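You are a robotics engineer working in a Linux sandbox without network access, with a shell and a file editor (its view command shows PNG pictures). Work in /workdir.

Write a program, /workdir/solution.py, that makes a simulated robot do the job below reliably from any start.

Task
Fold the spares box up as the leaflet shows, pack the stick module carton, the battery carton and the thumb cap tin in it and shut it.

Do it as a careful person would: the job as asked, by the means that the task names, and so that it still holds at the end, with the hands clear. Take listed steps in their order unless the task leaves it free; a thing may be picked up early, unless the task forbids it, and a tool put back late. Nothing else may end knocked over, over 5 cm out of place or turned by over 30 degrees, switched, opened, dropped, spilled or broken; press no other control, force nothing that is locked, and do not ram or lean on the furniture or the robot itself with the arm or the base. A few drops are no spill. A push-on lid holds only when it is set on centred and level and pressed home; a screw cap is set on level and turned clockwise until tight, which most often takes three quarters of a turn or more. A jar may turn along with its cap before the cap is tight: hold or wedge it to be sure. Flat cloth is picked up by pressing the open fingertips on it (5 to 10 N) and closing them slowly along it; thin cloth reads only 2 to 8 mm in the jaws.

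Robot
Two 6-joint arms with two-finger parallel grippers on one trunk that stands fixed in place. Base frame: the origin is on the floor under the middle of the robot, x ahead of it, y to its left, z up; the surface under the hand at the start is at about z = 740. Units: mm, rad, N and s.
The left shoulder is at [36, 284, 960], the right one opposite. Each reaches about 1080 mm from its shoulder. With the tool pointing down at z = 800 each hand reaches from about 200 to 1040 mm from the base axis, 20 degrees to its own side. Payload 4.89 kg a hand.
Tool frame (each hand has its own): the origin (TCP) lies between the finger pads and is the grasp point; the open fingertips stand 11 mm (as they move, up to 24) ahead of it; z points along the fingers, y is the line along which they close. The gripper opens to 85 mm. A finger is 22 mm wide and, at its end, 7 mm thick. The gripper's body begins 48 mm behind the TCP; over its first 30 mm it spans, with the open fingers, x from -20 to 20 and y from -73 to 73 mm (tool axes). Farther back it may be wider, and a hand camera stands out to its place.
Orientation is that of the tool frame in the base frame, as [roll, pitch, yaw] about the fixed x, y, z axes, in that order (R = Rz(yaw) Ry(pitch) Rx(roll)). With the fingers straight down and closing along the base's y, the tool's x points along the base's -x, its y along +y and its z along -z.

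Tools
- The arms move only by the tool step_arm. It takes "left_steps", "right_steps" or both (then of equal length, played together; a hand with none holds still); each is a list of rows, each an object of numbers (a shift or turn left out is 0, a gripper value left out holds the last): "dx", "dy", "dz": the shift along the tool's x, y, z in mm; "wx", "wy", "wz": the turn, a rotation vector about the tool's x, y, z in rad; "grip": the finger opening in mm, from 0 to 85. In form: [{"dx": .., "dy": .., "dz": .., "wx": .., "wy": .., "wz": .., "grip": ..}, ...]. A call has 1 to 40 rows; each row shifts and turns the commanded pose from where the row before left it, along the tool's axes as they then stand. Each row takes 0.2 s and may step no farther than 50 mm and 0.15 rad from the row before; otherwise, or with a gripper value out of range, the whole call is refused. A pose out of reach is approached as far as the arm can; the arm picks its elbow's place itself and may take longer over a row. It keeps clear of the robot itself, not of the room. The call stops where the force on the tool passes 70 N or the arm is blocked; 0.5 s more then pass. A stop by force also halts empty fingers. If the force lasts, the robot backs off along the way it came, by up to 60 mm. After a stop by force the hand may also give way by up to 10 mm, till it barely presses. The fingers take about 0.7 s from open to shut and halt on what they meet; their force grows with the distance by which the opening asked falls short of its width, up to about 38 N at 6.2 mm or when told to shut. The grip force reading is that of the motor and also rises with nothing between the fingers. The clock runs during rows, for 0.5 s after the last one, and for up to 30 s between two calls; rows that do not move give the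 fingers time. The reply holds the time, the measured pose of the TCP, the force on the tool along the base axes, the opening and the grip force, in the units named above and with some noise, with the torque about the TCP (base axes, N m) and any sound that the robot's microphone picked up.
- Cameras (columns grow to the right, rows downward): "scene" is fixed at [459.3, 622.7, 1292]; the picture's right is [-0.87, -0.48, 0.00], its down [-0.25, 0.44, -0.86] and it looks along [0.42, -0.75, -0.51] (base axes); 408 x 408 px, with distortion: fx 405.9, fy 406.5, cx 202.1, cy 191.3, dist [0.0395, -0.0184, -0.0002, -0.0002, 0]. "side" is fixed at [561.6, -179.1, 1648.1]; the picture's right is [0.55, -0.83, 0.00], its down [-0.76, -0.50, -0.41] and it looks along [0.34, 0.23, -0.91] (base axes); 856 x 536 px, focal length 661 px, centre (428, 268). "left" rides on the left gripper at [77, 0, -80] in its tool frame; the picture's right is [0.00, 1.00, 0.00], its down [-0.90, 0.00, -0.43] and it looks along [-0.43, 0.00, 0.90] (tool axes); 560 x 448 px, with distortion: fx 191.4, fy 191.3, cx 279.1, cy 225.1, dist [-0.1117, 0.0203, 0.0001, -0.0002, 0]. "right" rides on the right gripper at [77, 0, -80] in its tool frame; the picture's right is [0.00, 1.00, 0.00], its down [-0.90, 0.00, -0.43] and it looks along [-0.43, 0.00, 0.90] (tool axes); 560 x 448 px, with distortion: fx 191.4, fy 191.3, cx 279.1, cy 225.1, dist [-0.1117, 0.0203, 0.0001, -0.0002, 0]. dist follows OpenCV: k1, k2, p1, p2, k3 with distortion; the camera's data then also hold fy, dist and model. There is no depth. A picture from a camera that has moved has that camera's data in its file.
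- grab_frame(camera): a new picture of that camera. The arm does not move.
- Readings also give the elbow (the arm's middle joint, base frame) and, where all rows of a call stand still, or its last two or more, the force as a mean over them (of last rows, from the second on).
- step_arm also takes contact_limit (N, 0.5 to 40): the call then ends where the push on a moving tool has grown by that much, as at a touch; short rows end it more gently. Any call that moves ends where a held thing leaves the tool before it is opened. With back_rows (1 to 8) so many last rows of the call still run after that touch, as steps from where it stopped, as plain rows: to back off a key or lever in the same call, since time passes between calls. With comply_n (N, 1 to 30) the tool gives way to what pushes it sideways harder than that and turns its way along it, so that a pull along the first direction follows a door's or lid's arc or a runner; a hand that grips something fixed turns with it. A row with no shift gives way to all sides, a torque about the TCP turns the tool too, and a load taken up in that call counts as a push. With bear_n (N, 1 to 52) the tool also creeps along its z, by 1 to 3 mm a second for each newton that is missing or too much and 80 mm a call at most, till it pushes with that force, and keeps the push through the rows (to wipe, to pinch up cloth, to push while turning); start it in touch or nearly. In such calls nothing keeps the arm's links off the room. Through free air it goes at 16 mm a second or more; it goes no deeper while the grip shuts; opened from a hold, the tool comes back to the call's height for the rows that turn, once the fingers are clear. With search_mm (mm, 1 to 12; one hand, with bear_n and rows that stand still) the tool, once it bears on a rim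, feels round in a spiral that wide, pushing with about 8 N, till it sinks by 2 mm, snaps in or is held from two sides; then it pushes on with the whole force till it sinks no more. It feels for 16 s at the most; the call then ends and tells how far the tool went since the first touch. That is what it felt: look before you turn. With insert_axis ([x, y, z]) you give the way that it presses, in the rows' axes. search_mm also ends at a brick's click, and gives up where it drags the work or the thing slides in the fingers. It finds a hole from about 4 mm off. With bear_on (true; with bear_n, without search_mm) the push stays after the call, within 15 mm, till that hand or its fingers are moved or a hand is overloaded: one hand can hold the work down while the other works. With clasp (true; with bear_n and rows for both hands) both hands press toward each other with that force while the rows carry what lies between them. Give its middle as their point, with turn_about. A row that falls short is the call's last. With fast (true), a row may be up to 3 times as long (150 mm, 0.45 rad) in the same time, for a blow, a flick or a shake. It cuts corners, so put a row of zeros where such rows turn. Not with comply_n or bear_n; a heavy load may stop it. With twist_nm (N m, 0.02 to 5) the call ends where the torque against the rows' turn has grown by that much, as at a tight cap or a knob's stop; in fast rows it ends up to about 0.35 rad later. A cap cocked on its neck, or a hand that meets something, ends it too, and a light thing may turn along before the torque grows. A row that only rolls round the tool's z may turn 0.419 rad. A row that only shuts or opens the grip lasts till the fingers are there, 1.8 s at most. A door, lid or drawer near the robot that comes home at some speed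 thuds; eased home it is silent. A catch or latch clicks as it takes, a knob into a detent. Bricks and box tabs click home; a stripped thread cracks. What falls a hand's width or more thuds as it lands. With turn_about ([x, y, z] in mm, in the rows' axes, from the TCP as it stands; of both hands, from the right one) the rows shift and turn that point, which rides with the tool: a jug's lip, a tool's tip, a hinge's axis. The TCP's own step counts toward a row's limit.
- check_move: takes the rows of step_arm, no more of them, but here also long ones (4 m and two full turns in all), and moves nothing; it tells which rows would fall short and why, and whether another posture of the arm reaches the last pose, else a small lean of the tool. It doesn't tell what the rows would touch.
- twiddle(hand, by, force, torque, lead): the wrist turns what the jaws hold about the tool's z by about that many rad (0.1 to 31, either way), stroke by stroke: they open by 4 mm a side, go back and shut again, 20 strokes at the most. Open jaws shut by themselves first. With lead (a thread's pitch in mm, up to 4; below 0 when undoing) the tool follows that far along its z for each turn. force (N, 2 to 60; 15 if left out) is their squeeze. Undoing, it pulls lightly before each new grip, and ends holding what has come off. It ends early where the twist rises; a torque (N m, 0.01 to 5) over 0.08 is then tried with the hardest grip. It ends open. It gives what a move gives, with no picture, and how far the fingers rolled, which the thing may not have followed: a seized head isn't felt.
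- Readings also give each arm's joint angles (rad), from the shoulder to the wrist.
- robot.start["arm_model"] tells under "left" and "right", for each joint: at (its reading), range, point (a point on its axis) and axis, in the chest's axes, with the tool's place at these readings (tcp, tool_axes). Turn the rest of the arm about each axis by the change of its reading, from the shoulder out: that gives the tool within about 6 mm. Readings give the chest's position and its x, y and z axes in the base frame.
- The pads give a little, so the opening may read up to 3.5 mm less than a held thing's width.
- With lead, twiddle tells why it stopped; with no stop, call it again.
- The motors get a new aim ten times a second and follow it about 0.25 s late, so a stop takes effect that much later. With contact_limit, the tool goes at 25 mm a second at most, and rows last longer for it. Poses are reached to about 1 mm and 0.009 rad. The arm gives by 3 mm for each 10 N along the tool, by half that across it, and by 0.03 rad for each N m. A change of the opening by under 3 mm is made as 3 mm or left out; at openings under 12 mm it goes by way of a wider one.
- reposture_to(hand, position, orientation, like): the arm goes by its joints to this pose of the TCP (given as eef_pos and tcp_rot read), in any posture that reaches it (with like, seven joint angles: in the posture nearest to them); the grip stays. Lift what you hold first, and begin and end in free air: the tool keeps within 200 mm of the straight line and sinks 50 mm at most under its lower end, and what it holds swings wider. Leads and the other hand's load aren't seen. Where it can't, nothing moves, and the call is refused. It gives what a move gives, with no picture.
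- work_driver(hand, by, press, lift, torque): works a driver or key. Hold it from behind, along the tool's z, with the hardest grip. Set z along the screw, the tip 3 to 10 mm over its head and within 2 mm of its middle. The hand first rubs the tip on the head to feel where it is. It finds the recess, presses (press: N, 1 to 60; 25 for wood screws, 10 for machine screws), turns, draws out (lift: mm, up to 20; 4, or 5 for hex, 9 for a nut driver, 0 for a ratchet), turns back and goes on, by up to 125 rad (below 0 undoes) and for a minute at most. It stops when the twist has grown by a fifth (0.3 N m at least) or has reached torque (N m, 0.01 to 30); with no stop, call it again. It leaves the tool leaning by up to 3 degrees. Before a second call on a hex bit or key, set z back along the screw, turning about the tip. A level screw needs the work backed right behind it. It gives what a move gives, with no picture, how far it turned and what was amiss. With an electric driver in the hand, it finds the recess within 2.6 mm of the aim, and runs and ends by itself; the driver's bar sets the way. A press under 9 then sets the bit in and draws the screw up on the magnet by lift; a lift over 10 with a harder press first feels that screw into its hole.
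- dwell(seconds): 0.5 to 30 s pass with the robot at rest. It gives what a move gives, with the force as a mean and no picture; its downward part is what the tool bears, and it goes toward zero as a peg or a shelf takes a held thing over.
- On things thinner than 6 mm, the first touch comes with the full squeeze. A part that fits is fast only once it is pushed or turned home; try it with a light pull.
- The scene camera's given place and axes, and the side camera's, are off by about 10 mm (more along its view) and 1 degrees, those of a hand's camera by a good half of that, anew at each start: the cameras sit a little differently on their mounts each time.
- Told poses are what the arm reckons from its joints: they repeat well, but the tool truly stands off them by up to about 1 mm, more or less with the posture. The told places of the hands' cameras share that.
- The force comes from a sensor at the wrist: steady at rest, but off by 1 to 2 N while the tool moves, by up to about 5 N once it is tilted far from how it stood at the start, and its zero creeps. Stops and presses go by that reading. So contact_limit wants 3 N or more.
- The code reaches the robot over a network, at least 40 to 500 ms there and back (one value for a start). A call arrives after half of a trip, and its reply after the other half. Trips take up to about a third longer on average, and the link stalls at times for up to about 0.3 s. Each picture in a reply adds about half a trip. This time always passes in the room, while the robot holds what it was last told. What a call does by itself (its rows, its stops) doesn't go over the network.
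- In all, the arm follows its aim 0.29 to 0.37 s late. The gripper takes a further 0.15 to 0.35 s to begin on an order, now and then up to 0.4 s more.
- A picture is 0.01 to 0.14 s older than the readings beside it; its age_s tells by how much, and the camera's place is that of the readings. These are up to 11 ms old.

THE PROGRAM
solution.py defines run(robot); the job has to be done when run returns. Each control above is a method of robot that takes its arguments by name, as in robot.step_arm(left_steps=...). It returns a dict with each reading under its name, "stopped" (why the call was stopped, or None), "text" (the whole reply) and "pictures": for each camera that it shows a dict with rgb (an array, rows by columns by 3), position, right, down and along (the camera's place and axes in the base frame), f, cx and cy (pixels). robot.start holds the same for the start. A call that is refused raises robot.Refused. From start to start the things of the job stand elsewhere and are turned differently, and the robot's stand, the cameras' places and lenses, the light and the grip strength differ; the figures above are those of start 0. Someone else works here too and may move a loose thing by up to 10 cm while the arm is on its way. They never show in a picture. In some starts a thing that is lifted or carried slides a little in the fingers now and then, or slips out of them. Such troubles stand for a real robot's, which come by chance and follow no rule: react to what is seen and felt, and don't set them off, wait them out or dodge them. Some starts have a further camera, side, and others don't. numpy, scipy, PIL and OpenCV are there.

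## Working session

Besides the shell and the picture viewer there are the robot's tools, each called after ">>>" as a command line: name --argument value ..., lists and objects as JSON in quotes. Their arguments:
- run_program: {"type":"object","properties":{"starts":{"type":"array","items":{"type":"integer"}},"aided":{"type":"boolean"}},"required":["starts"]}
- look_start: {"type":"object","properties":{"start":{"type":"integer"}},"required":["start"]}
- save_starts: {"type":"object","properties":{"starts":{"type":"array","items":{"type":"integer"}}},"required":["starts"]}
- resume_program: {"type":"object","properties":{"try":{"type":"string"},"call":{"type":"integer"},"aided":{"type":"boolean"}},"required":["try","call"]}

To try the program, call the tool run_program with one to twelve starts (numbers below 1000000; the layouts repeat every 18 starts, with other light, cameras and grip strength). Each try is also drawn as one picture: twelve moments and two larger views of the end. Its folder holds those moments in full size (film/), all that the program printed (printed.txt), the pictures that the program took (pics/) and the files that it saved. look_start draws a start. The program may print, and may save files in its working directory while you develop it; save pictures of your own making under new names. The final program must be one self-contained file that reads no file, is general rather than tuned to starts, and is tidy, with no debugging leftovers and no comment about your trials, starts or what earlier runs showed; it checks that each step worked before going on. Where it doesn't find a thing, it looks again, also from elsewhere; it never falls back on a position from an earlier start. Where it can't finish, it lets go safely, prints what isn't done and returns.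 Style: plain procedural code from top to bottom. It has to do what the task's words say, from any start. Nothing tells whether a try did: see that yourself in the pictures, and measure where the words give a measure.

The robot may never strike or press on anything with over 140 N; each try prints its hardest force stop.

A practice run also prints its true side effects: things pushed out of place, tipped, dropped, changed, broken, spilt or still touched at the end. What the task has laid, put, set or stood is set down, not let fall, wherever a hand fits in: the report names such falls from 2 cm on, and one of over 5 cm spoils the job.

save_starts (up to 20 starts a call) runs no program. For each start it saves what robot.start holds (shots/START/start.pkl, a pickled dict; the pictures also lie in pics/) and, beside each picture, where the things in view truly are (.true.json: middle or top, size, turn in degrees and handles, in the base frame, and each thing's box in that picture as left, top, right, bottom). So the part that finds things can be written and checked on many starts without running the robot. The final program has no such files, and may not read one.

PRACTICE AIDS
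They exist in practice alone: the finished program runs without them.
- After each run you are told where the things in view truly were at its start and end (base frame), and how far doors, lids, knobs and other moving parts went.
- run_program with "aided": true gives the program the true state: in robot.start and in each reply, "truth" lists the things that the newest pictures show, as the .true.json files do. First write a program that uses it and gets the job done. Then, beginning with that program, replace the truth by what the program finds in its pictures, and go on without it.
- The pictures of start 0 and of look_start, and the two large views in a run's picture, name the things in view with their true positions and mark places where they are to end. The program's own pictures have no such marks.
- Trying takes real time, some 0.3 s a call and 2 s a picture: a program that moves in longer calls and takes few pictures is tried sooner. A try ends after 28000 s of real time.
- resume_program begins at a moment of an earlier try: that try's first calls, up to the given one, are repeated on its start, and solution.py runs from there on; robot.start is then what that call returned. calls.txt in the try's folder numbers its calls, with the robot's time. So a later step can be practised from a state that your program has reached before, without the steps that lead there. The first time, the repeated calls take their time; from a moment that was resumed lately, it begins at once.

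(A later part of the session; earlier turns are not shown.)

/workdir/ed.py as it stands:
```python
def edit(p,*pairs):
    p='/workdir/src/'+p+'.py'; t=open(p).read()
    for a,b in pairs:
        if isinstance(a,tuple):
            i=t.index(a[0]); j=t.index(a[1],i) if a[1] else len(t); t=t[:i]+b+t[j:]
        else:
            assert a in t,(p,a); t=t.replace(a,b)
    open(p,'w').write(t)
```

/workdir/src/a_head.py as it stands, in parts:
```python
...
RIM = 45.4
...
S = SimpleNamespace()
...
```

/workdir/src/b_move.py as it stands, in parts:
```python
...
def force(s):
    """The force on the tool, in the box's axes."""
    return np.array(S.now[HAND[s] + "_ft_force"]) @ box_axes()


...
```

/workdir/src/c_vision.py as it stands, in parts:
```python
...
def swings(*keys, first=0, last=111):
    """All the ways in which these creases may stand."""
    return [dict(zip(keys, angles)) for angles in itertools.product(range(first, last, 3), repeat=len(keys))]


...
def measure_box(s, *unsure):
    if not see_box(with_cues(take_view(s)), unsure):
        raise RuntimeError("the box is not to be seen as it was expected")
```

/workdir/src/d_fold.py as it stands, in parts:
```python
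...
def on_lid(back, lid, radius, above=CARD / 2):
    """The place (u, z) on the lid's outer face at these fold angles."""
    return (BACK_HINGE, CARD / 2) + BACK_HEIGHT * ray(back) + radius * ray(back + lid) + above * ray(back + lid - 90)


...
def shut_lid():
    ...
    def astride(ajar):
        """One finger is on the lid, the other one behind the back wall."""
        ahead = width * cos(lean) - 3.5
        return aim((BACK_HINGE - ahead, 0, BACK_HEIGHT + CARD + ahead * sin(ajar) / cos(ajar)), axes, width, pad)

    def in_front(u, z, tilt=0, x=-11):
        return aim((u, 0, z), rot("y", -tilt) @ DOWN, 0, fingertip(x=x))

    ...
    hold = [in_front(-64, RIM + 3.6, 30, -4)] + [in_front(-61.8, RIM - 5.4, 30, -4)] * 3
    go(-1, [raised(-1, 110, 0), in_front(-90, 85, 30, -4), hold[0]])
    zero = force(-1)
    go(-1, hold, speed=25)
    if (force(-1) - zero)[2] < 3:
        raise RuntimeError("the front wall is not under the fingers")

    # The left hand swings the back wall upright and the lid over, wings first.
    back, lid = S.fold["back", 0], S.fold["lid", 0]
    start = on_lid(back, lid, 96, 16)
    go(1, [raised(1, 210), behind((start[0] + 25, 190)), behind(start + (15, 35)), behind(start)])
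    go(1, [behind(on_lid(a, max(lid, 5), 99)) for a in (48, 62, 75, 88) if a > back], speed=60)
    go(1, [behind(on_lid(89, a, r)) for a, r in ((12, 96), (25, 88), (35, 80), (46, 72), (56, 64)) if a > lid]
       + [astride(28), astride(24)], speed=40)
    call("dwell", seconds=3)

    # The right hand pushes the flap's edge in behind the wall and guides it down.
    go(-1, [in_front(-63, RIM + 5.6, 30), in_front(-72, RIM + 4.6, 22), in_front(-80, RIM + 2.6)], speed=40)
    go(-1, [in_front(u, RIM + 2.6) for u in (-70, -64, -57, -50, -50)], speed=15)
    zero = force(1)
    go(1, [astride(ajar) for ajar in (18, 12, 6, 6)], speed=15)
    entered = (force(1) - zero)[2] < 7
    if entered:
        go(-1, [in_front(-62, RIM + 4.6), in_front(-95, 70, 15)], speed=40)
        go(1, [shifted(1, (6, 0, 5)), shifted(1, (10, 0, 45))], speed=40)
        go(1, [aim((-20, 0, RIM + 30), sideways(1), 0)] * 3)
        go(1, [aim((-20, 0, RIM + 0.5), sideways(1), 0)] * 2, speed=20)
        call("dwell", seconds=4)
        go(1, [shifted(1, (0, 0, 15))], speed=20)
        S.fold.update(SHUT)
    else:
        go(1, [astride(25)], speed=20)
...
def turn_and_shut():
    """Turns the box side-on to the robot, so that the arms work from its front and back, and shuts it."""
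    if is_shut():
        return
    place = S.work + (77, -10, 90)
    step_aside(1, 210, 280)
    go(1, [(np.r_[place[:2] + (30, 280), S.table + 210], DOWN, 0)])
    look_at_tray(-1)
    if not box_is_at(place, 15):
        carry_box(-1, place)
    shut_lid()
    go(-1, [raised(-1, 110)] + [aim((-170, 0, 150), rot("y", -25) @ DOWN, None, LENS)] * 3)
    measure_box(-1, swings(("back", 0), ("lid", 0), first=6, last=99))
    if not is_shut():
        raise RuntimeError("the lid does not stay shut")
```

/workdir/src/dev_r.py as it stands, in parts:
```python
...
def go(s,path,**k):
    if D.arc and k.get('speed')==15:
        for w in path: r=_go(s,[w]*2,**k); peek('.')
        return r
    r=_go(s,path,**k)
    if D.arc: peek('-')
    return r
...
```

```bash
cd /workdir; cat src/dev_r.py; cat src/dev_log.py; cat src/dev_truth.py; cat mkd; cat R; cat L6; ls runs | tail -12; cat runs/064*/log.txt | tail -60
```

```text
def restore(robot,path):
    vars(S).update(pickle.load(open(path,'rb'))); S.robot=robot; S.now=robot.start; note(robot.start); D.n=0
    S.aim={s:measured(s) for s in BOTH}
_go=go; D.arc=False
def peek(tag):
    note(_call('grab_frame',camera='side' if 'side' in S.robot.start['pictures'] else 'scene')); state(tag)
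def go(s,path,**k):
    if D.arc and k.get('speed')==15:
        for w in path: r=_go(s,[w]*2,**k); peek('.')
        return r
    r=_go(s,path,**k)
    if D.arc: peek('-')
    return r
def run(robot):
    restore(robot,'/workdir/runs/063_start34/S_0409.pkl'); S.box=np.array([713.0,108.6,91.4]); D.arc=True
    shut_lid()

# ---- dev: vision logging on top of dev_truth helpers
_take_view=take_view
def take_view(s):
    pic=call('grab_frame',camera=HAND[s])['pictures'][HAND[s]]; record(s,pic,'v'); return view_from(s,pic)
_see_box=see_box
def see_box(view,unsure):
    t=time.process_time(); ok=_see_box(view,unsure); o=f"[{D.n}] see{view.hand} ok={ok} c={clarity(view,S.box,S.fold):.2f} {time.process_time()-t:.1f}s box={S.box.round(1).tolist()}"
    o+=' '+' '.join(f"{SH[n]}={S.fold[k]:.0f}" for n,k in KEY.items() if any(k in c[0] for c in unsure))
    if D.T:
        tf=true_fold(); e=S.box-true_box()
        if np.abs(e).max()>1.5: o+=f" ERR {e.round(1).tolist()}"
        o+=''.join(f" !{SH[n]} {S.fold[k]:.0f}/{tf[k]:.0f}" for n,k in KEY.items() if k in tf and abs(tf[k]-S.fold[k])>6)
    log(o.replace(', ',',')); return ok
_see_items=see_items
def see_items(s,names):
    seen=_see_items(s,names); o=f"[{D.n}] items{s}"
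    for n in names:
        o+=f" {n[:4]}="+(str(np.r_[item_place(n)[:2],wrap(S.item[n][2]-S.box[2],180)].round().astype(int).tolist()) if n in seen else '-')
        if n in seen and n in D.seen:
            e=S.item[n]-(D.T[n]['centre'][:2]+[D.T[n]['yaw']]); e[2]=0 if ITEMS[n].round else wrap(e[2],180)
            if np.abs(e).max()>4: o+=f" ERR{e.round().tolist()}"
    log(o.replace(', ',',')); return seen
_calibrate=calibrate
def calibrate(views,box):
    ok=_calibrate(views,box); log(f"[{D.n}] calib {ok} table={S.table:.1f} box={S.box.round(1)} err={(S.box-true_box()).round(1) if D.T else ''} c={[round(float(clarity(v,S.box,S.fold)),2) for v in views]} m={[S.mount[s].round(1).tolist() for s in BOTH]}"); return ok
_carry_out=carry_out
def carry_out(name):
    ok=_carry_out(name); log(f"[{D.n}] == {name} {ok} t={S.now['t']:.0f}"+(f" edges {S.front},{S.left}" if 'blank' in name and ok else '')); pickle.dump({k:v for k,v in vars(S).items() if k not in('robot','now')},open(f'S_{D.n:04d}.pkl','wb')); return ok
_print=print
def print(*a): _print(*a); log(f'[{D.n}] PRINT',*a)
traced('roll_front','pinch_front','press_tabs_home','shut_lid','grip_side','set_down','let_go')
_run=run
def run(robot):
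    note(robot.start); _run(robot)
_descend=descend
def descend(s,w):
    n=D.n; z=force(s)
    try: _descend(s,w)
    finally:
        if D.n>n+1 or S.now['stopped']: state(f'descend stop {S.now["stopped"]} from F{z.round()}')
# ---- dev: logging + truth
import pickle, time
np.set_printoptions(suppress=True)
LOG=open('log.txt','w')
def log(*a): LOG.write(' '.join(map(str,a))+'\n'); LOG.flush()
D=SimpleNamespace(T={},seen=[],n=0,recs=[])
KEY={'left side':('side',1),'right side':('side',-1),'left front ear':('front ear',1),'right front ear':('front ear',-1),'left back ear':('back ear',1),'right back ear':('back ear',-1),'front wall':('front',0),'wall top':('top',0),'inner wall':('inner',0),'back wall':('back',0),'lid':('lid',0),'left lid wing':('wing',1),'right lid wing':('wing',-1),'lid flap':('flap',0)}
SH={'left side':'Ls','right side':'Rs','left front ear':'Lfe','right front ear':'Rfe','left back ear':'Lbe','right back ear':'Rbe','front wall':'fw','wall top':'wt','inner wall':'iw','back wall':'bw','lid':'lid','left lid wing':'Lw','right lid wing':'Rw','lid flap':'tk'}
PIV={'spares box':(0,0),'front wall':(-61.7,0),'back wall':(61.8,0),'left side':(0,86.4),'right side':(0,-86.4)}
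def note(r):
    if 'truth' not in r: return
    for t in r['truth']: D.T[t['name'].replace('spares box ','')]=t
    D.seen=[t['name'].replace('spares box ','') for t in r['truth']]
def true_box():
    b=D.T['spares box']; A=[];Q=[]
    for n,p in PIV.items():
        if n in D.seen: A.append(p); Q.append(D.T[n].get('pivot',D.T[n]['centre'])[:2])
    if not A: A=[(0,0)]; Q=[b['centre'][:2]]
    A=np.array(A,float);Q=np.array(Q,float); a=A-A.mean(0); q=Q-Q.mean(0); y0=b['yaw']+90
    y=np.degrees(np.arctan2((a[:,0]*q[:,1]-a[:,1]*q[:,0]).sum(),(a*q).sum())) if len(A)>2 else y0
    y=y0+float(np.clip(wrap(y-y0),-.5,.5))
    return np.r_[Q.mean(0)-rot('z',y)[:2,:2]@A.mean(0),wrap(y)]
def true_fold(): return {KEY[n]:D.T[n]['now'] for n in KEY if n in D.seen}
def state(tag=''):
    o=f"[{D.n}] {tag} t={S.now['t']:.0f}"
    if D.T:
        o+=f" box={true_box().round(1).tolist()}/{D.T['spares box']['tilt']} "+' '.join(f"{SH[n]}={D.T[n]['now']:.0f}" for n in SH if n in D.seen and abs(D.T[n]['now'])>0.6)
    if hasattr(S,'box'):
        for s in BOTH: o+=f" |{HAND[s][0]} {where(s,np.zeros(3)).round().astype(int).tolist()} F{force(s).round().astype(int).tolist()} w{opening(s):.1f}"
    log(o.replace(', ',','))
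_call=call
def call(name,**kw):
    r=_call(name,**kw); D.n+=1; note(r)
    if name=='check_move' or name=='grab_frame': return r
    if r['stopped'] and 'as much as was asked' in r['stopped']: return r
    for l in r['text'].split('\n'):
        if not l.startswith(('t:','left_','right_','chest','left joints allow','right joints allow','stops so far')): log(f'   [{D.n}] >',l[:170])
    return r
def balls(p,R,w):
    e=reach(w); k=64+9*w/85; Q=[]
    for y in (-1,1):
        Q+=[(x,y*(w/2+3),e-z,5) for x in (-7,7) for z in (4,14,24,34)]
        Q+=[(0,y*(w/2+14),e-46,14),(0,y*((w/2+14+k-14)/2),(e-46-58)/2,15),(0,y*(k-13),-60,15),(0,y*(k-25),-78,18),(0,y*22,-62,21)]
    Q+=[(0,0,z,r) for z,r in ((-88,38),(-110,45),(-135,45),(-165,43),(-195,43),(-225,47),(-255,47),(-275,45))]
    Q+=[(82,0,-90,24),(60,0,-108,14)]
    Q=np.array(Q,float); return p+Q[:,:3]@R.T,Q[:,3]
_plan=plan_rows
def plan_rows(paths,speed,turn):
    rows,heading=_plan(paths,speed,turn); at={s:[S.aim[s][0].copy(),S.aim[s][1].copy(),opening(s)] for s in BOTH}; m=1e9
    for i in range(len(heading)):
        for s in paths:
            r=rows[s][i]; at[s][0]=at[s][0]+at[s][1]@[r['dx'],r['dy'],r['dz']]; at[s][1]=at[s][1]@Rotation.from_rotvec([r['wx'],r['wy'],r['wz']]).as_matrix(); at[s][2]=r.get('grip',at[s][2])
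        (P,a),(Q,b)=balls(*at[1]),balls(*at[-1]); m=min(m,(np.linalg.norm(P[:,None]-Q[None],axis=2)-a[:,None]-b[None]).min())
    if m<6: log(f'   [{D.n+1}] ! hand gap',round(m,1))
    return rows,heading
def record(s,pic,tag):
    rec=dict(n=D.n,s=s,tag=tag,pic={k:v for k,v in pic.items()},tool={k:measured(k) for k in BOTH},width={k:opening(k) for k in BOTH},
        prior=(S.box.copy(),dict(S.fold)),mount=dict(S.mount),table=S.table)
    if D.T: rec.update(box=true_box(),fold=true_fold(),allfold={KEY[n]:D.T[n]['now'] for n in KEY if n in D.T},T={k:D.T[k] for k in D.T if 'carton' in k or 'tin' in k})
    pickle.dump(rec,open(f'look_{D.n:04d}.pkl','wb'))
def traced(*names):
    for n in names:
        def mk(f,n):
            def w(*a,**k):
                r=f(*a,**k); state(n+str([x for x in a if isinstance(x,(int,str))])+('' if r is None else '->'+str(r)[:40].replace('\n',' '))); return r
            return w
        if n in globals(): globals()[n]=mk(globals()[n],n)
D.split=False
_move=move
def move(paths,*a,**k):
    if not D.split or k.get('bear_n'): return _move(paths,*a,**k)
    n=max(len(p) for p in paths.values())
    for i in range(n):
        if i and all(np.allclose(p[min(i,len(p)-1)][0],p[min(i-1,len(p)-1)][0]) for p in paths.values()): continue
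        r=_move({s:[p[min(i,len(p)-1)]]*3 for s,p in paths.items()},*a,**k); state('.')
        if r!='done': return r
    return r
#!/bin/bash
cd /workdir; ./mk a_head b_move c_vision c_items d_fold e_pack f_run dev_truth dev_log "$@"
#!/bin/bash
# summary of runs with this prefix
for d in /workdir/runs/$1_*; do echo "--- $(basename $d)"; grep -E "PRINT|gap|ok=False|descend|stopped|== |set_down.*False|pinch_front.*False" $d/log.txt | grep -v -E "== .* True|left the tool; the" | sed 's/box=\[[^]]*\]//' | cut -c1-${2:-150} | head -${3:-14}; grep "== shut" $d/log.txt; done
#!/bin/bash
sed -E 's/(Ls|Rs|[LR][fb]e|fw|wt|iw)=[0-9]+ //g; s/ t=[0-9]+ box=/ /; s/ w0.0//g' $(ls -d /workdir/runs/* | tail -1)/log.txt | cut -c1-${1:-150}
060_start13
060_start5
060_start9
061_start12
062_start12
063_start20
063_start21
063_start32
063_start33
063_start34
063_start35
064_start34
[1] - t=890 box=[711.4,110.8,90.4]/0 Ls=90 Rs=90 Lfe=90 Rfe=90 Lbe=89 Rbe=88 fw=89 wt=93 iw=86 bw=44 tk=48 |l [281,-37,210] F[0,0,-1] w0.0 |r [-79,0,68] F[0,3,1] w0.0
[2] - t=892 box=[711.4,111.4,90.4]/0 Ls=90 Rs=90 Lfe=90 Rfe=90 Lbe=89 Rbe=88 fw=89 wt=93 iw=86 bw=44 tk=48 |l [280,-37,211] F[0,0,0] w0.0 |r [-78,0,62] F[-1,5,9] w0.0
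[3] - t=895 box=[711.4,111.4,90.4]/0 Ls=90 Rs=90 Lfe=90 Rfe=90 fw=89 wt=93 iw=86 Lw=90 Rw=91 tk=48 |l [214,-1,80] F[-2,0,0] w65.7 |r [-78,0,62] F[-1,5,8] w0.0
[4] - t=898 box=[711.7,111.3,90.5]/0 Rs=90 Lfe=90 Rfe=90 fw=89 wt=93 iw=86 bw=89 lid=6 Lw=90 Rw=91 tk=48 |l [102,0,135] F[0,0,-2] w65.7 |r [-78,0,62] F[-1,5,8] w0.0
[5] - t=902 box=[711.7,111.3,90.5]/0 Lfe=90 Rfe=90 Lbe=90 Rbe=90 fw=89 wt=93 iw=86 bw=91 lid=65 Rw=91 tk=48 |l [48,-1,65] F[-1,-1,2] w66.1 |r [-78,0,62] F[-1,4,8] w0.0
[7] - t=908 box=[711.7,111.3,90.5]/0 Lfe=90 Rfe=90 Lbe=90 Rbe=90 fw=89 wt=93 iw=86 bw=90 lid=66 Rw=91 tk=48 |l [48,-1,64] F[-1,0,1] w66.1 |r [-91,1,72] F[0,1,0] w0.0
[8] . t=910 box=[711.7,111.3,90.5]/0 Lfe=90 Rfe=90 Lbe=90 Rbe=90 fw=89 wt=93 iw=86 bw=90 lid=66 Rw=91 tk=50 |l [49,-1,65] F[0,0,2] w66.1 |r [-82,0,72] F[-3,0,0] w0.0
[9] . t=911 box=[711.7,111.3,90.5]/0 Lfe=90 Rfe=90 Lbe=89 Rbe=89 fw=89 wt=93 iw=86 bw=87 lid=67 Rw=91 tk=59 |l [49,-1,66] F[2,1,4] w66.9 |r [-76,0,71] F[-5,0,0] w0.0
[10] . t=913 box=[711.7,111.3,90.5]/0 Lfe=90 Rfe=90 Lbe=89 Rbe=89 fw=89 wt=93 iw=86 bw=86 lid=67 Rw=91 tk=72 |l [50,-1,67] F[5,1,9] w67.6 |r [-70,0,70] F[-6,0,0] w0.0
[11] . t=915 box=[712.0,111.0,90.9]/0 Lfe=90 Rfe=90 Lbe=89 Rbe=89 fw=89 wt=93 iw=86 bw=87 lid=67 Rw=91 tk=90 |l [49,-1,66] F[3,-2,5] w66.5 |r [-63,1,70] F[-4,0,0] w0.0
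[12] . t=916 box=[712.0,111.0,90.9]/0 Lfe=90 Rfe=90 Lbe=89 Rbe=89 fw=89 wt=93 iw=86 bw=87 lid=67 Rw=91 tk=90 |l [49,-1,66] F[3,-2,5] w66.5 |r [-63,1,70] F[-4,0,0] w0.0
   [13] > stopped in row 4 (left hand): the held thing left the tool; the commanded pose is now the measured one
[14] . t=919 box=[712.0,111.0,90.9]/0 Lfe=90 Rfe=90 Lbe=89 Rbe=89 fw=89 wt=93 iw=86 bw=88 lid=73 Rw=91 tk=93 |l [48,-1,60] F[3,-1,4] w65.7 |r [-63,1,70] F[-4,0,0] w0.0
[15] . t=920 box=[712.0,111.0,90.9]/0 Lfe=90 Rfe=90 Lbe=89 Rbe=89 fw=89 wt=93 iw=86 bw=88 lid=76 Rw=91 tk=92 |l [48,-1,56] F[2,1,9] w66.5 |r [-63,1,71] F[-3,0,0] w0.0
[16] . t=922 box=[712.0,111.0,90.9]/0 Lfe=90 Rfe=90 Lbe=89 Rbe=89 fw=89 wt=93 iw=86 bw=87 lid=76 Rw=91 tk=91 |l [49,-1,55] F[4,3,17] w67.6 |r [-63,1,71] F[-3,0,0] w0.0
[17] . t=923 box=[712.0,111.0,90.9]/0 Lfe=90 Rfe=90 Lbe=89 Rbe=89 fw=89 wt=93 iw=86 bw=87 lid=76 Rw=91 tk=91 |l [49,-1,55] F[4,2,18] w67.6 |r [-63,1,71] F[-3,0,0] w0.0
[18] - t=925 box=[712.0,110.6,90.9]/4 Lfe=90 Rfe=90 Lbe=89 Rbe=89 fw=89 wt=93 iw=86 bw=85 lid=78 Rw=91 tk=94 |l [47,0,65] F[1,0,-3] w65.7 |r [-63,1,71] F[-3,0,1] w0.0
[19] - t=928 box=[712.0,107.3,90.9]/0 Lfe=90 Rfe=90 Lbe=89 Rbe=89 fw=89 wt=93 iw=86 bw=85 lid=78 Rw=91 tk=88 |l [47,0,66] F[-1,0,-2] w65.4 |r [-78,0,64] F[-3,4,13] w0.0
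[20] - t=932 box=[712.5,107.7,91.1]/0 Ls=90 Rs=90 Lfe=90 Rfe=90 fw=89 wt=93 iw=86 lid=78 Lw=90 Rw=91 tk=88 |l [144,0,122] F[-2,0,-1] w65.4 |r [-78,0,64] F[-3,4,13] w0.0
[21] - t=933 box=[712.4,107.5,91.2]/0 Rs=90 Lfe=90 Rfe=90 fw=89 wt=93 iw=86 bw=85 lid=78 Lw=90 Rw=91 tk=88 |l [144,0,122] F[-1,0,-1] w65.4 |r [-77,0,89] F[0,3,1] w0.0
[22] - t=935 box=[712.5,107.7,91.1]/0 Ls=90 Rs=90 Lfe=90 Rfe=90 fw=89 wt=93 iw=86 lid=78 Lw=90 Rw=91 tk=88 |l [189,0,194] F[0,0,-1] w0.0 |r [-77,0,88] F[0,3,0] w0.0
[22] shut_lid[] t=935 box=[712.5,107.7,91.1]/0 Ls=90 Rs=90 Lfe=90 Rfe=90 fw=89 wt=93 iw=86 lid=78 Lw=90 Rw=91 tk=88 |l [189,0,194] F[0,0,-1] w0.0 |r [-77,0,88] F[0,3,0] w0.0
```

```bash
cd /workdir; cp -r src src_bak8; cat > /tmp/e1.py <<'EOF'
exec(open('/workdir/ed.py').read())
edit('d_fold',
('''    back, lid = S.fold["back", 0], S.fold["lid", 0]
    start = on_lid(back, lid, 96, 16)''','''    back, lid = S.fold["back", 0], min(S.fold["lid", 0], 44)
    start = on_lid(back, lid, 96, 16)'''),
('''    go(-1, [in_front(u, RIM + 2.6) for u in (-70, -64, -57, -50, -50)], speed=15)
    zero = force(1)
    go(1, [astride(ajar) for ajar in (18, 12, 6, 6)], speed=15)
    entered = (force(1) - zero)[2] < 7
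    if entered:
''','''    go(-1, [in_front(u, RIM + 2.6) for u in (-70, -64, -57, -49, -49)], speed=15)
    zero = force(1)
    go(1, [astride(ajar) for ajar in (18, 12, 6, 6)], speed=15)
    for u in (-46, -43):
        if (force(1) - zero)[2] > 7:
            go(-1, [in_front(u, RIM + 2.6)] * 3, speed=15)
            go(1, [astride(6)] * 2, speed=15)
    if (force(1) - zero)[2] < 7:
'''),
('''    measure_box(-1, swings(("back", 0), ("lid", 0), first=6, last=99))
''','''    measure_box(-1, swings(("back", 0), ("lid", 0), first=6, last=99), swings(("flap", 0), first=30, last=99))
'''))
EOF
python3 /tmp/e1.py; ./mkd dev_r; grep -h -B1 -A0 "shut_lid" runs/06[03]_*/log.txt | grep see | cut -c1-140
```

```text
(no output)
```

>>> resume_program --try "063_start34" --call 421 --aided true

```text
start 34: the program ran to its end; ended at 948 s after 55 calls; force stops 0; side effects: none; picture: runs/065_start34/film.png
truly, at the start (base frame, mm): spares box middle [734.0, 189.0, 741.0], turned -108.0 degrees; stick module carton middle [883.0, 330.0, 750.0], turned -106.0 degrees; spares box inside top [736.0, 189.0, 743.0], turned -108.0 degrees; battery carton middle [1022.0, 226.0, 749.0], turned -92.0 degrees; thumb cap tin middle [951.0, -4.0, 750.0], turned -83.0 degrees; spares box inner wall middle [608.0, 230.0, 741.0], turned to -0.0 degrees (shut 90.0, open 0.0); spares box wall top middle [631.0, 222.0, 741.0], turned to -0.0 degrees (shut 90.0, open 0.0); spares box left front ear middle [686.0, 318.0, 741.0], turned to -0.0 degrees (shut 90.0, open 0.0); spares box front wall middle [655.0, 215.0, 741.0], turned to -0.0 degrees (shut 90.0, open 0.0); spares box right front ear middle [620.0, 113.0, 741.0], turned to -0.0 degrees (shut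 90.0, open 0.0); spares box left side middle [767.0, 292.0, 741.0], turned to 0.0 degrees (shut 90.0, open 0.0); spares box right side middle [701.0, 86.0, 741.0], turned to 0.0 degrees (shut 90.0, open 0.0); spares box right back ear middle [779.0, 61.0, 741.0], turned to 0.0 degrees (shut 90.0, open 0.0); spares box left back ear middle [846.0, 266.0, 741.0], turned to 0.0 degrees (shut 90.0, open 0.0); spares box back wall middle [813.0, 163.0, 741.0], turned to -0.0 degrees (shut 90.0, open 0.0); blue lead middle [808.0, 514.0, 742.0]
truly, at the end (base frame, mm): spares box middle [711.0, 111.0, 741.0], turned 1.0 degrees; stick module carton middle [662.0, 118.0, 753.0], turned -89.0 degrees; spares box inside top [711.0, 112.0, 743.0], turned 1.0 degrees; battery carton middle [709.0, 118.0, 752.0], turned -89.0 degrees; thumb cap tin middle [758.0, 117.0, 753.0], turned 11.0 degrees; spares box wall top middle [712.0, 52.0, 784.0], turned to 92.4 degrees (shut 90.0, open 0.0); spares box front wall middle [712.0, 49.0, 763.0], turned to 89.3 degrees (shut 90.0, open 0.0); spares box inner wall middle [712.0, 56.0, 763.0], turned to 86.6 degrees (shut 90.0, open 0.0); spares box lid flap middle [712.0, 60.0, 767.0], turned to 86.2 degrees (shut 90.0, open 0.0); spares box left front ear middle [652.0, 51.0, 763.0], turned to 89.5 degrees (shut 90.0, open 0.0); spares box lid middle [711.0, 118.0, 784.0], turned to 93.2 degrees (shut 90.0, open 0.0); spares box right lid wing middle [793.0, 116.0, 768.0], turned to 90.0 degrees (shut 90.0, open 0.0); spares box right side middle [798.0, 112.0, 763.0], turned to 89.7 degrees (shut 90.0, open 0.0); spares box left lid wing middle [629.0, 114.0, 768.0], turned to 89.5 degrees (shut 90.0, open 0.0); spares box left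 side middle [625.0, 110.0, 763.0], turned to 89.5 degrees (shut 90.0, open 0.0); spares box back wall middle [711.0, 173.0, 763.0], turned to 87.0 degrees (shut 90.0, open 0.0)
truly, parts that move: spares box inner wall turns from 90 (shut) to 0 (open) degrees: -0 at the start, -0 to 86.6 on the way, 86.6 at the end; spares box wall top turns from 90 (shut) to 0 (open) degrees: -0 at the start, -0 to 93.1 on the way, 92.4 at the end; spares box left front ear turns from 90 (shut) to 0 (open) degrees: -0 at the start, -0 to 89.9 on the way, 89.5 at the end; spares box front wall turns from 90 (shut) to 0 (open) degrees: -0 at the start, -0 to 90.1 on the way, 89.3 at the end; spares box right front ear turns from 90 (shut) to 0 (open) degrees: -0 at the start, -0 to -0 on the way, -0 at the end; spares box left side turns from 90 (shut) to 0 (open) degrees: 0 at the start, 0 to 89.5 on the way, 89.5 at the end; spares box right side turns from 90 (shut) to 0 (open) degrees: 0 at the start, 0 to 89.8 on the way, 89.7 at the end; spares box right back ear turns from 90 (shut) to 0 (open) degrees: 0 at the start, 0 to 90.1 on the way, 89.3 at the end
```

```bash
cd /workdir; ./L6 | tail -22; grep -h -E "see-?1" runs/06[03]_*/log.txt | grep -E "box=\[[0-9.]+,[-0-9.]+,(8|9)[0-9]\." | cut -c1-130
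```

```text
[8] . [711.7,111.6,90.5]/0 bw=90 lid=66 Lw=90 Rw=91 tk=49 |l [49,-1,64] F[1,0,1] w66.1 |r [-82,0,72] F[-2,0,0]
[9] . [711.7,111.6,90.5]/0 bw=87 lid=67 Lw=90 Rw=91 tk=58 |l [49,-1,66] F[3,1,4] w66.9 |r [-76,0,71] F[-5,-1,0]
[10] . [711.7,111.6,90.5]/0 bw=86 lid=67 Lw=90 Rw=91 tk=70 |l [50,-1,67] F[4,2,7] w68.0 |r [-70,0,70] F[-6,-1,0]
[11] . [711.7,111.6,90.5]/0 bw=86 lid=67 Lw=90 Rw=91 tk=91 |l [50,-1,67] F[4,1,6] w67.3 |r [-61,0,71] F[-4,0,0]
[12] . [711.7,111.6,90.5]/0 bw=87 lid=67 Lw=90 Rw=91 tk=91 |l [49,-1,67] F[3,1,6] w67.3 |r [-61,0,71] F[-4,0,0]
   [13] > stopped in row 4 (left hand): the held thing left the tool; the commanded pose is now the measured one
[14] . [711.7,111.3,90.5]/0 bw=88 lid=72 Lw=90 Rw=91 tk=95 |l [48,-1,60] F[2,-2,5] w66.9 |r [-62,0,70] F[-3,0,0]
[15] . [711.7,111.6,90.5]/0 bw=89 lid=74 Lw=90 Rw=91 tk=96 |l [48,-1,56] F[2,1,10] w67.3 |r [-61,1,71] F[-3,0,0]
[16] . [711.7,111.6,90.5]/0 bw=89 lid=74 Lw=90 Rw=91 tk=96 |l [48,-1,55] F[3,4,20] w68.8 |r [-61,1,71] F[-3,0,0]
[17] . [711.7,111.3,90.5]/0 bw=89 lid=74 Lw=90 Rw=91 tk=96 |l [48,-1,55] F[3,3,20] w68.8 |r [-61,1,71] F[-3,0,0]
[18] . [712.0,112.0,90.9]/0 bw=86 lid=86 Lw=90 Rw=91 tk=91 |l [48,-1,48] F[2,-1,4] w67.3 |r [-58,0,71] F[-5,0,0]
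[19] . [712.0,112.0,90.9]/0 bw=86 lid=86 Lw=90 Rw=91 tk=91 |l [48,-1,48] F[3,-1,3] w67.3 |r [-58,0,71] F[-4,0,0]
[20] . [711.7,112.0,90.5]/0 bw=86 lid=86 Lw=90 Rw=91 tk=91 |l [48,-1,48] F[3,-1,4] w67.3 |r [-58,0,71] F[-4,0,0]
[21] . [711.7,112.0,90.5]/0 bw=86 lid=86 Lw=90 Rw=91 tk=91 |l [48,-1,48] F[3,-1,4] w67.3 |r [-58,0,71] F[-4,0,0]
[22] . [711.7,112.0,90.5]/0 bw=86 lid=86 Lw=90 Rw=91 tk=91 |l [48,-1,48] F[3,-1,4] w67.3 |r [-58,0,71] F[-5,1,0]
[23] - [711.4,110.5,90.5]/0 bw=86 lid=87 Lw=90 Rw=91 tk=90 |l [47,0,47] F[0,0,2] w66.1 |r [-111,1,90] F[0,2,0]
[24] - [711.3,110.6,90.5]/0 bw=86 lid=87 Lw=90 Rw=91 tk=90 |l [57,0,91] F[-1,0,-2] w65.7 |r [-111,1,90] F[1,2,0]
[25] - [711.4,110.8,90.6]/0 bw=86 lid=87 Lw=90 Rw=91 tk=90 |l [-21,0,99] F[0,0,-1] |r [-111,1,90] F[0,2,0]
[26] - [711.4,110.8,90.6]/0 bw=87 lid=93 Lw=90 Rw=90 tk=86 |l [-20,0,69] F[-1,0,2] |r [-111,1,90] F[0,2,0]
[28] - [711.4,110.8,90.6]/0 bw=87 lid=93 Lw=90 Rw=90 tk=86 |l [-20,0,84] F[0,0,-1] |r [-111,1,90] F[0,2,0]
[29] - [711.4,110.8,90.6]/0 bw=87 lid=93 Lw=90 Rw=90 tk=86 |l [190,0,194] F[0,0,-1] |r [-111,1,90] F[1,2,0]
[29] shut_lid[] [711.4,110.8,90.6]/0 bw=87 lid=93 Lw=90 Rw=90 tk=86 |l [190,0,194] F[0,0,-1] |r [-111,1,90] F[1,2,0]
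[434] see-1 ok=True c=0.37 0.4s box=[712.4,10.6,90.6] 
[453] see-1 ok=True c=0.47 2.3s box=[711.4,9.6,91.0] bw=94 lid=86 !lid 86/93
[442] see-1 ok=True c=0.37 0.4s box=[710.8,13.1,90.1] 
[461] see-1 ok=True c=0.46 2.1s box=[710.1,14.4,90.2] bw=94 lid=84 ERR [-2.2,-0.3,0.5] !Lfe 83/90 !lid 84/92
[396] see-1 ok=True c=0.46 0.4s box=[712.3,14.2,89.5]  ERR [0.4,2.0,-0.4]
[415] see-1 ok=True c=0.51 2.3s box=[710.3,11.2,89.4] bw=91 lid=88 ERR [-1.9,1.3,-0.6]
[409] see-1 ok=True c=0.42 0.4s box=[711.8,14.8,89.9]  ERR [0.4,2.8,-0.6] !lid 3/9
[428] see-1 ok=True c=0.47 2.2s box=[710.4,10.6,89.3] bw=92 lid=87 ERR [-1.9,1.5,-0.7] !Lfe 83/90 !lid 87/93
[414] see-1 ok=True c=0.43 0.3s box=[709.4,13.5,90.7] 
[433] see-1 ok=True c=0.51 2.1s box=[707.6,15.7,91.2] bw=93 lid=86 ERR [-2.1,1.0,0.9] !lid 86/93
[410] see-1 ok=True c=0.44 0.4s box=[712.6,14.0,89.5]  ERR [0.5,2.3,-0.6] !lid 6/13
[429] see-1 ok=True c=0.51 2.3s box=[711.4,16.0,89.4] bw=92 lid=88 ERR [-2.0,1.8,-0.7]
[464] see-1 ok=True c=0.40 0.4s box=[714.1,11.4,89.9]  ERR [2.5,-1.5,0.4]
[481] see-1 ok=True c=0.44 2.5s box=[712.3,11.7,90.4] bw=90 lid=73 !Lfe 83/90 !tk 55/88
[488] see1 ok=True c=0.28 3.5s box=[713.6,12.0,90.0] Ls=89 Rs=46 Lfe=-23 Rfe=90 Lbe=84 Rbe=83 fw=90 wt=92 iw=87 bw=85 lid=78 Lw=88
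[488] see-1 ok=True c=0.31 3.5s box=[711.9,15.6,90.2] Ls=97 Rs=99 Lfe=82 Rfe=81 Lbe=-32 Rbe=84 fw=76 wt=-0 iw=-0 bw=92 lid=72 Lw=8
[492] see-1 ok=False c=0.17 1.6s box=[711.9,15.6,90.2]  ERR [-0.8,4.0,0.6] !Rs 99/90 !Rfe 81/90 !fw 76/89 !wt -0/93 !iw -0/86 !bw 
[499] see1 ok=True c=0.22 8.2s box=[713.7,12.1,90.2] Ls=90 Rs=73 Lfe=-25 Rfe=81 Lbe=-30 Rbe=78 fw=74 wt=57 iw=35 bw=85 lid=78 Lw=8
[499] see-1 ok=True c=0.30 3.5s box=[711.9,12.1,90.3] Ls=90 Rs=94 Lfe=72 Rfe=77 Lbe=-27 Rbe=78 fw=80 wt=55 iw=35 bw=89 lid=74 Lw=8
[503] see-1 ok=False c=0.18 1.6s box=[711.9,12.1,90.3]  !Rfe 77/90 !Rbe 78/89 !fw 80/89 !wt 55/93 !iw 35/86 !Lw 80/92 !Rw 54/92 !t
[510] see1 ok=True c=0.24 8.0s box=[713.5,11.6,90.2] Ls=90 Rs=63 Lfe=-23 Rfe=78 Lbe=-30 Rbe=77 fw=73 wt=57 iw=35 bw=85 lid=79 Lw=8
[510] see-1 ok=True c=0.38 3.5s box=[712.0,11.7,90.3] Ls=90 Rs=94 Lfe=75 Rfe=84 Lbe=-28 Rbe=78 fw=80 wt=57 iw=35 bw=87 lid=76 Lw=8
[514] see-1 ok=True c=0.22 1.7s box=[713.1,11.3,90.2]  !Rbe 78/89 !fw 81/89 !wt 58/93 !iw 35/86 !Lw 80/92 !Rw 55/92 !tk 73/88
[534] see-1 ok=True c=0.35 2.2s box=[712.4,11.5,90.3] bw=93 lid=86 !Lfe 73/90 !wt 58/93 !iw 28/86 !lid 86/93 !Lw 80/92 !Rw 54/91
[400] see-1 ok=True c=0.43 0.4s box=[711.2,14.5,89.7] 
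[419] see-1 ok=True c=0.48 2.3s box=[709.6,14.6,89.8] bw=94 lid=86 ERR [-1.1,1.7,-0.3] !lid 86/93
[432] see-1 ok=True c=0.44 0.4s box=[716.0,10.8,89.5]  ERR [1.9,0.5,-0.4]
[451] see-1 ok=True c=0.49 2.4s box=[714.3,8.3,89.4] bw=91 lid=89
[408] see-1 ok=True c=0.42 0.4s box=[714.2,14.3,88.9]  ERR [1.1,2.6,-1.2]
[427] see-1 ok=True c=0.53 2.3s box=[715.0,12.0,88.6] bw=88 lid=92 ERR [0.5,2.1,-1.3]
[421] see-1 ok=True c=0.40 0.4s box=[713.0,108.6,91.4]  ERR [1.6,-2.3,1.1]
[438] see-1 ok=True c=0.43 2.4s box=[712.8,107.5,92.6] bw=82 lid=82 !tk 46/88
[445] see1 ok=True c=0.23 7.9s box=[712.8,107.0,91.9] Ls=90 Rs=33 Lfe=84 Rfe=99 Lbe=80 Rbe=76 fw=93 wt=92 iw=87 bw=84 lid=80 Lw=80
[445] see-1 ok=True c=0.36 3.6s box=[709.7,108.2,91.9] Ls=90 Rs=79 Lfe=83 Rfe=77 Lbe=81 Rbe=75 fw=64 wt=-0 iw=-0 bw=88 lid=75 Lw=8
[449] see-1 ok=False c=-0.05 2.0s box=[709.7,108.2,91.9]  ERR [-3.0,-0.0,0.6] !Rs 79/90 !Rfe 77/90 !Rbe 75/89 !fw 64/89 !wt -0/93 
[456] see1 ok=True c=0.22 8.6s box=[713.0,108.4,92.6] Ls=90 Rs=68 Lfe=-27 Rfe=78 Lbe=81 Rbe=79 fw=93 wt=92 iw=87 bw=85 lid=80 Lw=7
[456] see-1 ok=True c=0.33 3.7s box=[709.4,107.4,91.9] Ls=97 Rs=78 Lfe=-31 Rfe=77 Lbe=-30 Rbe=79 fw=74 wt=0 iw=0 bw=87 lid=77 Lw=9
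[460] see-1 ok=False c=-0.02 1.9s box=[709.4,107.4,91.9]  ERR [-3.3,-0.8,0.6] !Rs 78/90 !Rfe 77/90 !Rbe 79/89 !fw 74/89 !wt 0/93 !
[467] see1 ok=False c=0.06 8.3s box=[709.4,107.4,91.9] Ls=97 Rs=78 Lfe=-31 Rfe=77 Lbe=-30 Rbe=79 fw=74 wt=0 iw=0 bw=87 lid=77 Lw=9
[467] see-1 ok=True c=0.36 3.6s box=[709.8,108.3,91.9] Ls=90 Rs=76 Lfe=83 Rfe=74 Lbe=-27 Rbe=75 fw=64 wt=-0 iw=-0 bw=88 lid=76 Lw=
[471] see-1 ok=False c=-0.03 2.0s box=[709.8,108.3,91.9]  ERR [-2.8,0.0,0.6] !Rs 76/90 !Rfe 74/90 !Rbe 75/89 !fw 64/89 !wt -0/93 !
[424] see-1 ok=True c=0.41 0.4s box=[714.2,14.6,89.3]  ERR [0.6,2.2,-0.3]
[443] see-1 ok=True c=0.52 2.4s box=[714.3,16.4,89.0] bw=92 lid=89 ERR [0.5,2.5,-1.0]
```

```bash
cd /workdir; cat > /tmp/e1.py <<'EOF'
exec(open('/workdir/ed.py').read())
edit('d_fold',
('(-70, -64, -57, -49, -49)','(-70, -64, -57, -41, -41)'),
('for u in (-46, -43):','for u in (-44, -41):'))
EOF
python3 /tmp/e1.py; ./mkd dev_r
```

```text
(no output)
```

>>> resume_program --try "063_start34" --call 421 --aided true

```text
start 34: the program ran to its end; ended at 943 s after 45 calls; force stops 0; side effects: none; picture: runs/066_start34/film.png
truly, at the start (base frame, mm): spares box middle [734.0, 189.0, 741.0], turned -108.0 degrees; stick module carton middle [883.0, 330.0, 750.0], turned -106.0 degrees; spares box inside top [736.0, 189.0, 743.0], turned -108.0 degrees; battery carton middle [1022.0, 226.0, 749.0], turned -92.0 degrees; thumb cap tin middle [951.0, -4.0, 750.0], turned -83.0 degrees; spares box inner wall middle [608.0, 230.0, 741.0], turned to -0.0 degrees (shut 90.0, open 0.0); spares box wall top middle [631.0, 222.0, 741.0], turned to -0.0 degrees (shut 90.0, open 0.0); spares box left front ear middle [686.0, 318.0, 741.0], turned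 to -0.0 degrees (shut 90.0, open 0.0); spares box front wall middle [655.0, 215.0, 741.0], turned to -0.0 degrees (shut 90.0, open 0.0); spares box right front ear middle [620.0, 113.0, 741.0], turned to -0.0 degrees (shut 90.0, open 0.0); spares box left side middle [767.0, 292.0, 741.0], turned to 0.0 degrees (shut 90.0, open 0.0); spares box right side middle [701.0, 86.0, 741.0], turned to 0.0 degrees (shut 90.0, open 0.0); spares box right back ear middle [779.0, 61.0, 741.0], turned to 0.0 degrees (shut 90.0, open 0.0); spares box left back ear middle [846.0, 266.0, 741.0], turned to 0.0 degrees (shut 90.0, open 0.0); spares box back wall middle [813.0, 163.0, 741.0], turned to -0.0 degrees (shut 90.0, open 0.0); blue lead middle [808.0, 514.0, 742.0]
truly, at the end (base frame, mm): spares box middle [712.0, 110.0, 741.0], turned 1.0 degrees; stick module carton middle [662.0, 118.0, 753.0], turned -89.0 degrees; spares box inside top [712.0, 112.0, 743.0], turned 1.0 degrees; battery carton middle [710.0, 118.0, 752.0], turned -89.0 degrees; thumb cap tin middle [758.0, 118.0, 753.0], turned 11.0 degrees; spares box wall top middle [712.0, 52.0, 784.0], turned to 92.8 degrees (shut 90.0, open 0.0); spares box front wall middle [712.0, 48.0, 763.0], turned to 89.3 degrees (shut 90.0, open 0.0); spares box lid flap middle [712.0, 60.0, 767.0], turned to 86.4 degrees (shut 90.0, open 0.0); spares box inner wall middle [712.0, 55.0, 763.0], turned to 86.3 degrees (shut 90.0, open 0.0); spares box left front ear middle [653.0, 51.0, 763.0], turned to 89.5 degrees (shut 90.0, open 0.0); spares box lid middle [712.0, 117.0, 784.0], turned to 93.0 degrees (shut 90.0, open 0.0); spares box right lid wing middle [794.0, 116.0, 769.0], turned to 90.1 degrees (shut 90.0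, open 0.0); spares box right side middle [798.0, 111.0, 763.0], turned to 89.8 degrees (shut 90.0, open 0.0); spares box left lid wing middle [629.0, 114.0, 769.0], turned to 89.6 degrees (shut 90.0, open 0.0); spares box left side middle [625.0, 109.0, 763.0], turned to 89.5 degrees (shut 90.0, open 0.0); spares box back wall middle [711.0, 173.0, 763.0], turned to 87.0 degrees (shut 90.0, open 0.0)
truly, parts that move: spares box inner wall turns from 90 (shut) to 0 (open) degrees: -0 at the start, -0 to 86.3 on the way, 86.3 at the end; spares box wall top turns from 90 (shut) to 0 (open) degrees: -0 at the start, -0 to 93.1 on the way, 92.8 at the end; spares box left front ear turns from 90 (shut) to 0 (open) degrees: -0 at the start, -0 to 89.6 on the way, 89.5 at the end; spares box front wall turns from 90 (shut) to 0 (open) degrees: -0 at the start, -0 to 89.6 on the way, 89.3 at the end; spares box right front ear turns from 90 (shut) to 0 (open) degrees: -0 at the start, -0 to -0 on the way, -0 at the end; spares box left side turns from 90 (shut) to 0 (open) degrees: 0 at the start, 0 to 89.5 on the way, 89.5 at the end; spares box right side turns from 90 (shut) to 0 (open) degrees: 0 at the start, 0 to 89.8 on the way, 89.8 at the end; spares box right back ear turns from 90 (shut) to 0 (open) degrees: 0 at the start, 0 to 90.1 on the way, 89.3 at the end
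```

```bash
cd /workdir; ./L6 | tail -18
```

```text
[7] - [711.7,111.6,90.5]/0 bw=90 lid=66 Lw=90 Rw=91 tk=48 |l [48,-1,64] F[-1,-1,1] w66.1 |r [-91,0,72] F[0,1,0]
[8] . [711.7,111.6,90.5]/0 bw=90 lid=66 Lw=90 Rw=91 tk=49 |l [49,-1,65] F[1,0,1] w66.1 |r [-82,0,72] F[-2,0,0]
[9] . [711.7,111.6,90.5]/0 bw=88 lid=66 Lw=90 Rw=91 tk=57 |l [49,-1,66] F[3,0,5] w66.9 |r [-76,0,71] F[-5,0,0]
[10] . [711.7,111.6,90.5]/0 bw=86 lid=67 Lw=90 Rw=91 tk=68 |l [50,-1,67] F[6,2,8] w67.6 |r [-70,0,70] F[-7,-1,0]
[11] . [712.3,111.6,90.5]/0 bw=88 lid=66 Lw=90 Rw=91 tk=107 |l [49,-1,66] F[3,0,4] w66.5 |r [-53,0,71] F[-3,0,0]
[12] . [712.3,111.6,90.5]/0 bw=88 lid=66 Lw=90 Rw=91 tk=108 |l [49,-1,66] F[3,-1,3] w66.5 |r [-53,0,71] F[-3,0,0]
   [13] > stopped in row 3 (left hand): the held thing left the tool; the commanded pose is now the measured one
[14] . [712.0,111.6,90.9]/0 bw=90 lid=71 Lw=90 Rw=91 tk=109 |l [48,-1,60] F[2,-1,4] w66.1 |r [-54,0,70] F[-3,1,0]
[15] . [712.0,111.6,90.9]/0 bw=88 lid=76 Lw=90 Rw=91 tk=106 |l [49,-1,56] F[4,0,7] w66.5 |r [-54,0,70] F[-5,1,0]
[16] . [712.3,111.6,90.5]/0 bw=86 lid=82 Lw=90 Rw=91 tk=102 |l [49,-1,52] F[5,0,10] w66.9 |r [-55,0,70] F[-6,1,0]
[17] . [712.3,111.6,90.5]/0 bw=86 lid=82 Lw=90 Rw=91 tk=102 |l [49,-1,51] F[4,1,10] w66.9 |r [-55,0,70] F[-6,0,0]
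[18] - [711.7,110.3,90.5]/0 bw=86 lid=87 Lw=90 Rw=91 tk=90 |l [48,0,47] F[1,-1,2] w65.7 |r [-111,0,89] F[0,2,0]
[19] - [711.7,110.3,90.5]/0 bw=86 lid=87 Lw=90 Rw=91 tk=90 |l [56,0,92] F[-1,0,-1] w65.4 |r [-111,0,89] F[0,2,0]
[20] - [711.6,110.2,90.6]/0 bw=86 lid=87 Lw=90 Rw=91 tk=90 |l [-20,-1,98] F[1,-1,-1] |r [-111,0,89] F[0,2,0]
[21] - [711.6,110.2,90.6]/0 bw=87 lid=93 Lw=90 Rw=90 tk=87 |l [-21,0,70] F[-1,-1,2] |r [-111,0,89] F[0,2,0]
[23] - [711.6,110.2,90.6]/0 bw=87 lid=93 Lw=90 Rw=90 tk=86 |l [-21,0,84] F[0,1,-1] |r [-111,0,89] F[0,2,0]
[24] - [711.6,110.2,90.6]/0 bw=87 lid=93 Lw=90 Rw=90 tk=86 |l [190,0,194] F[0,0,0] |r [-111,0,90] F[0,2,0]
[24] shut_lid[] [711.6,110.2,90.6]/0 bw=87 lid=93 Lw=90 Rw=90 tk=86 |l [190,0,194] F[0,0,0] |r [-111,0,90] F[0,2,0]
```

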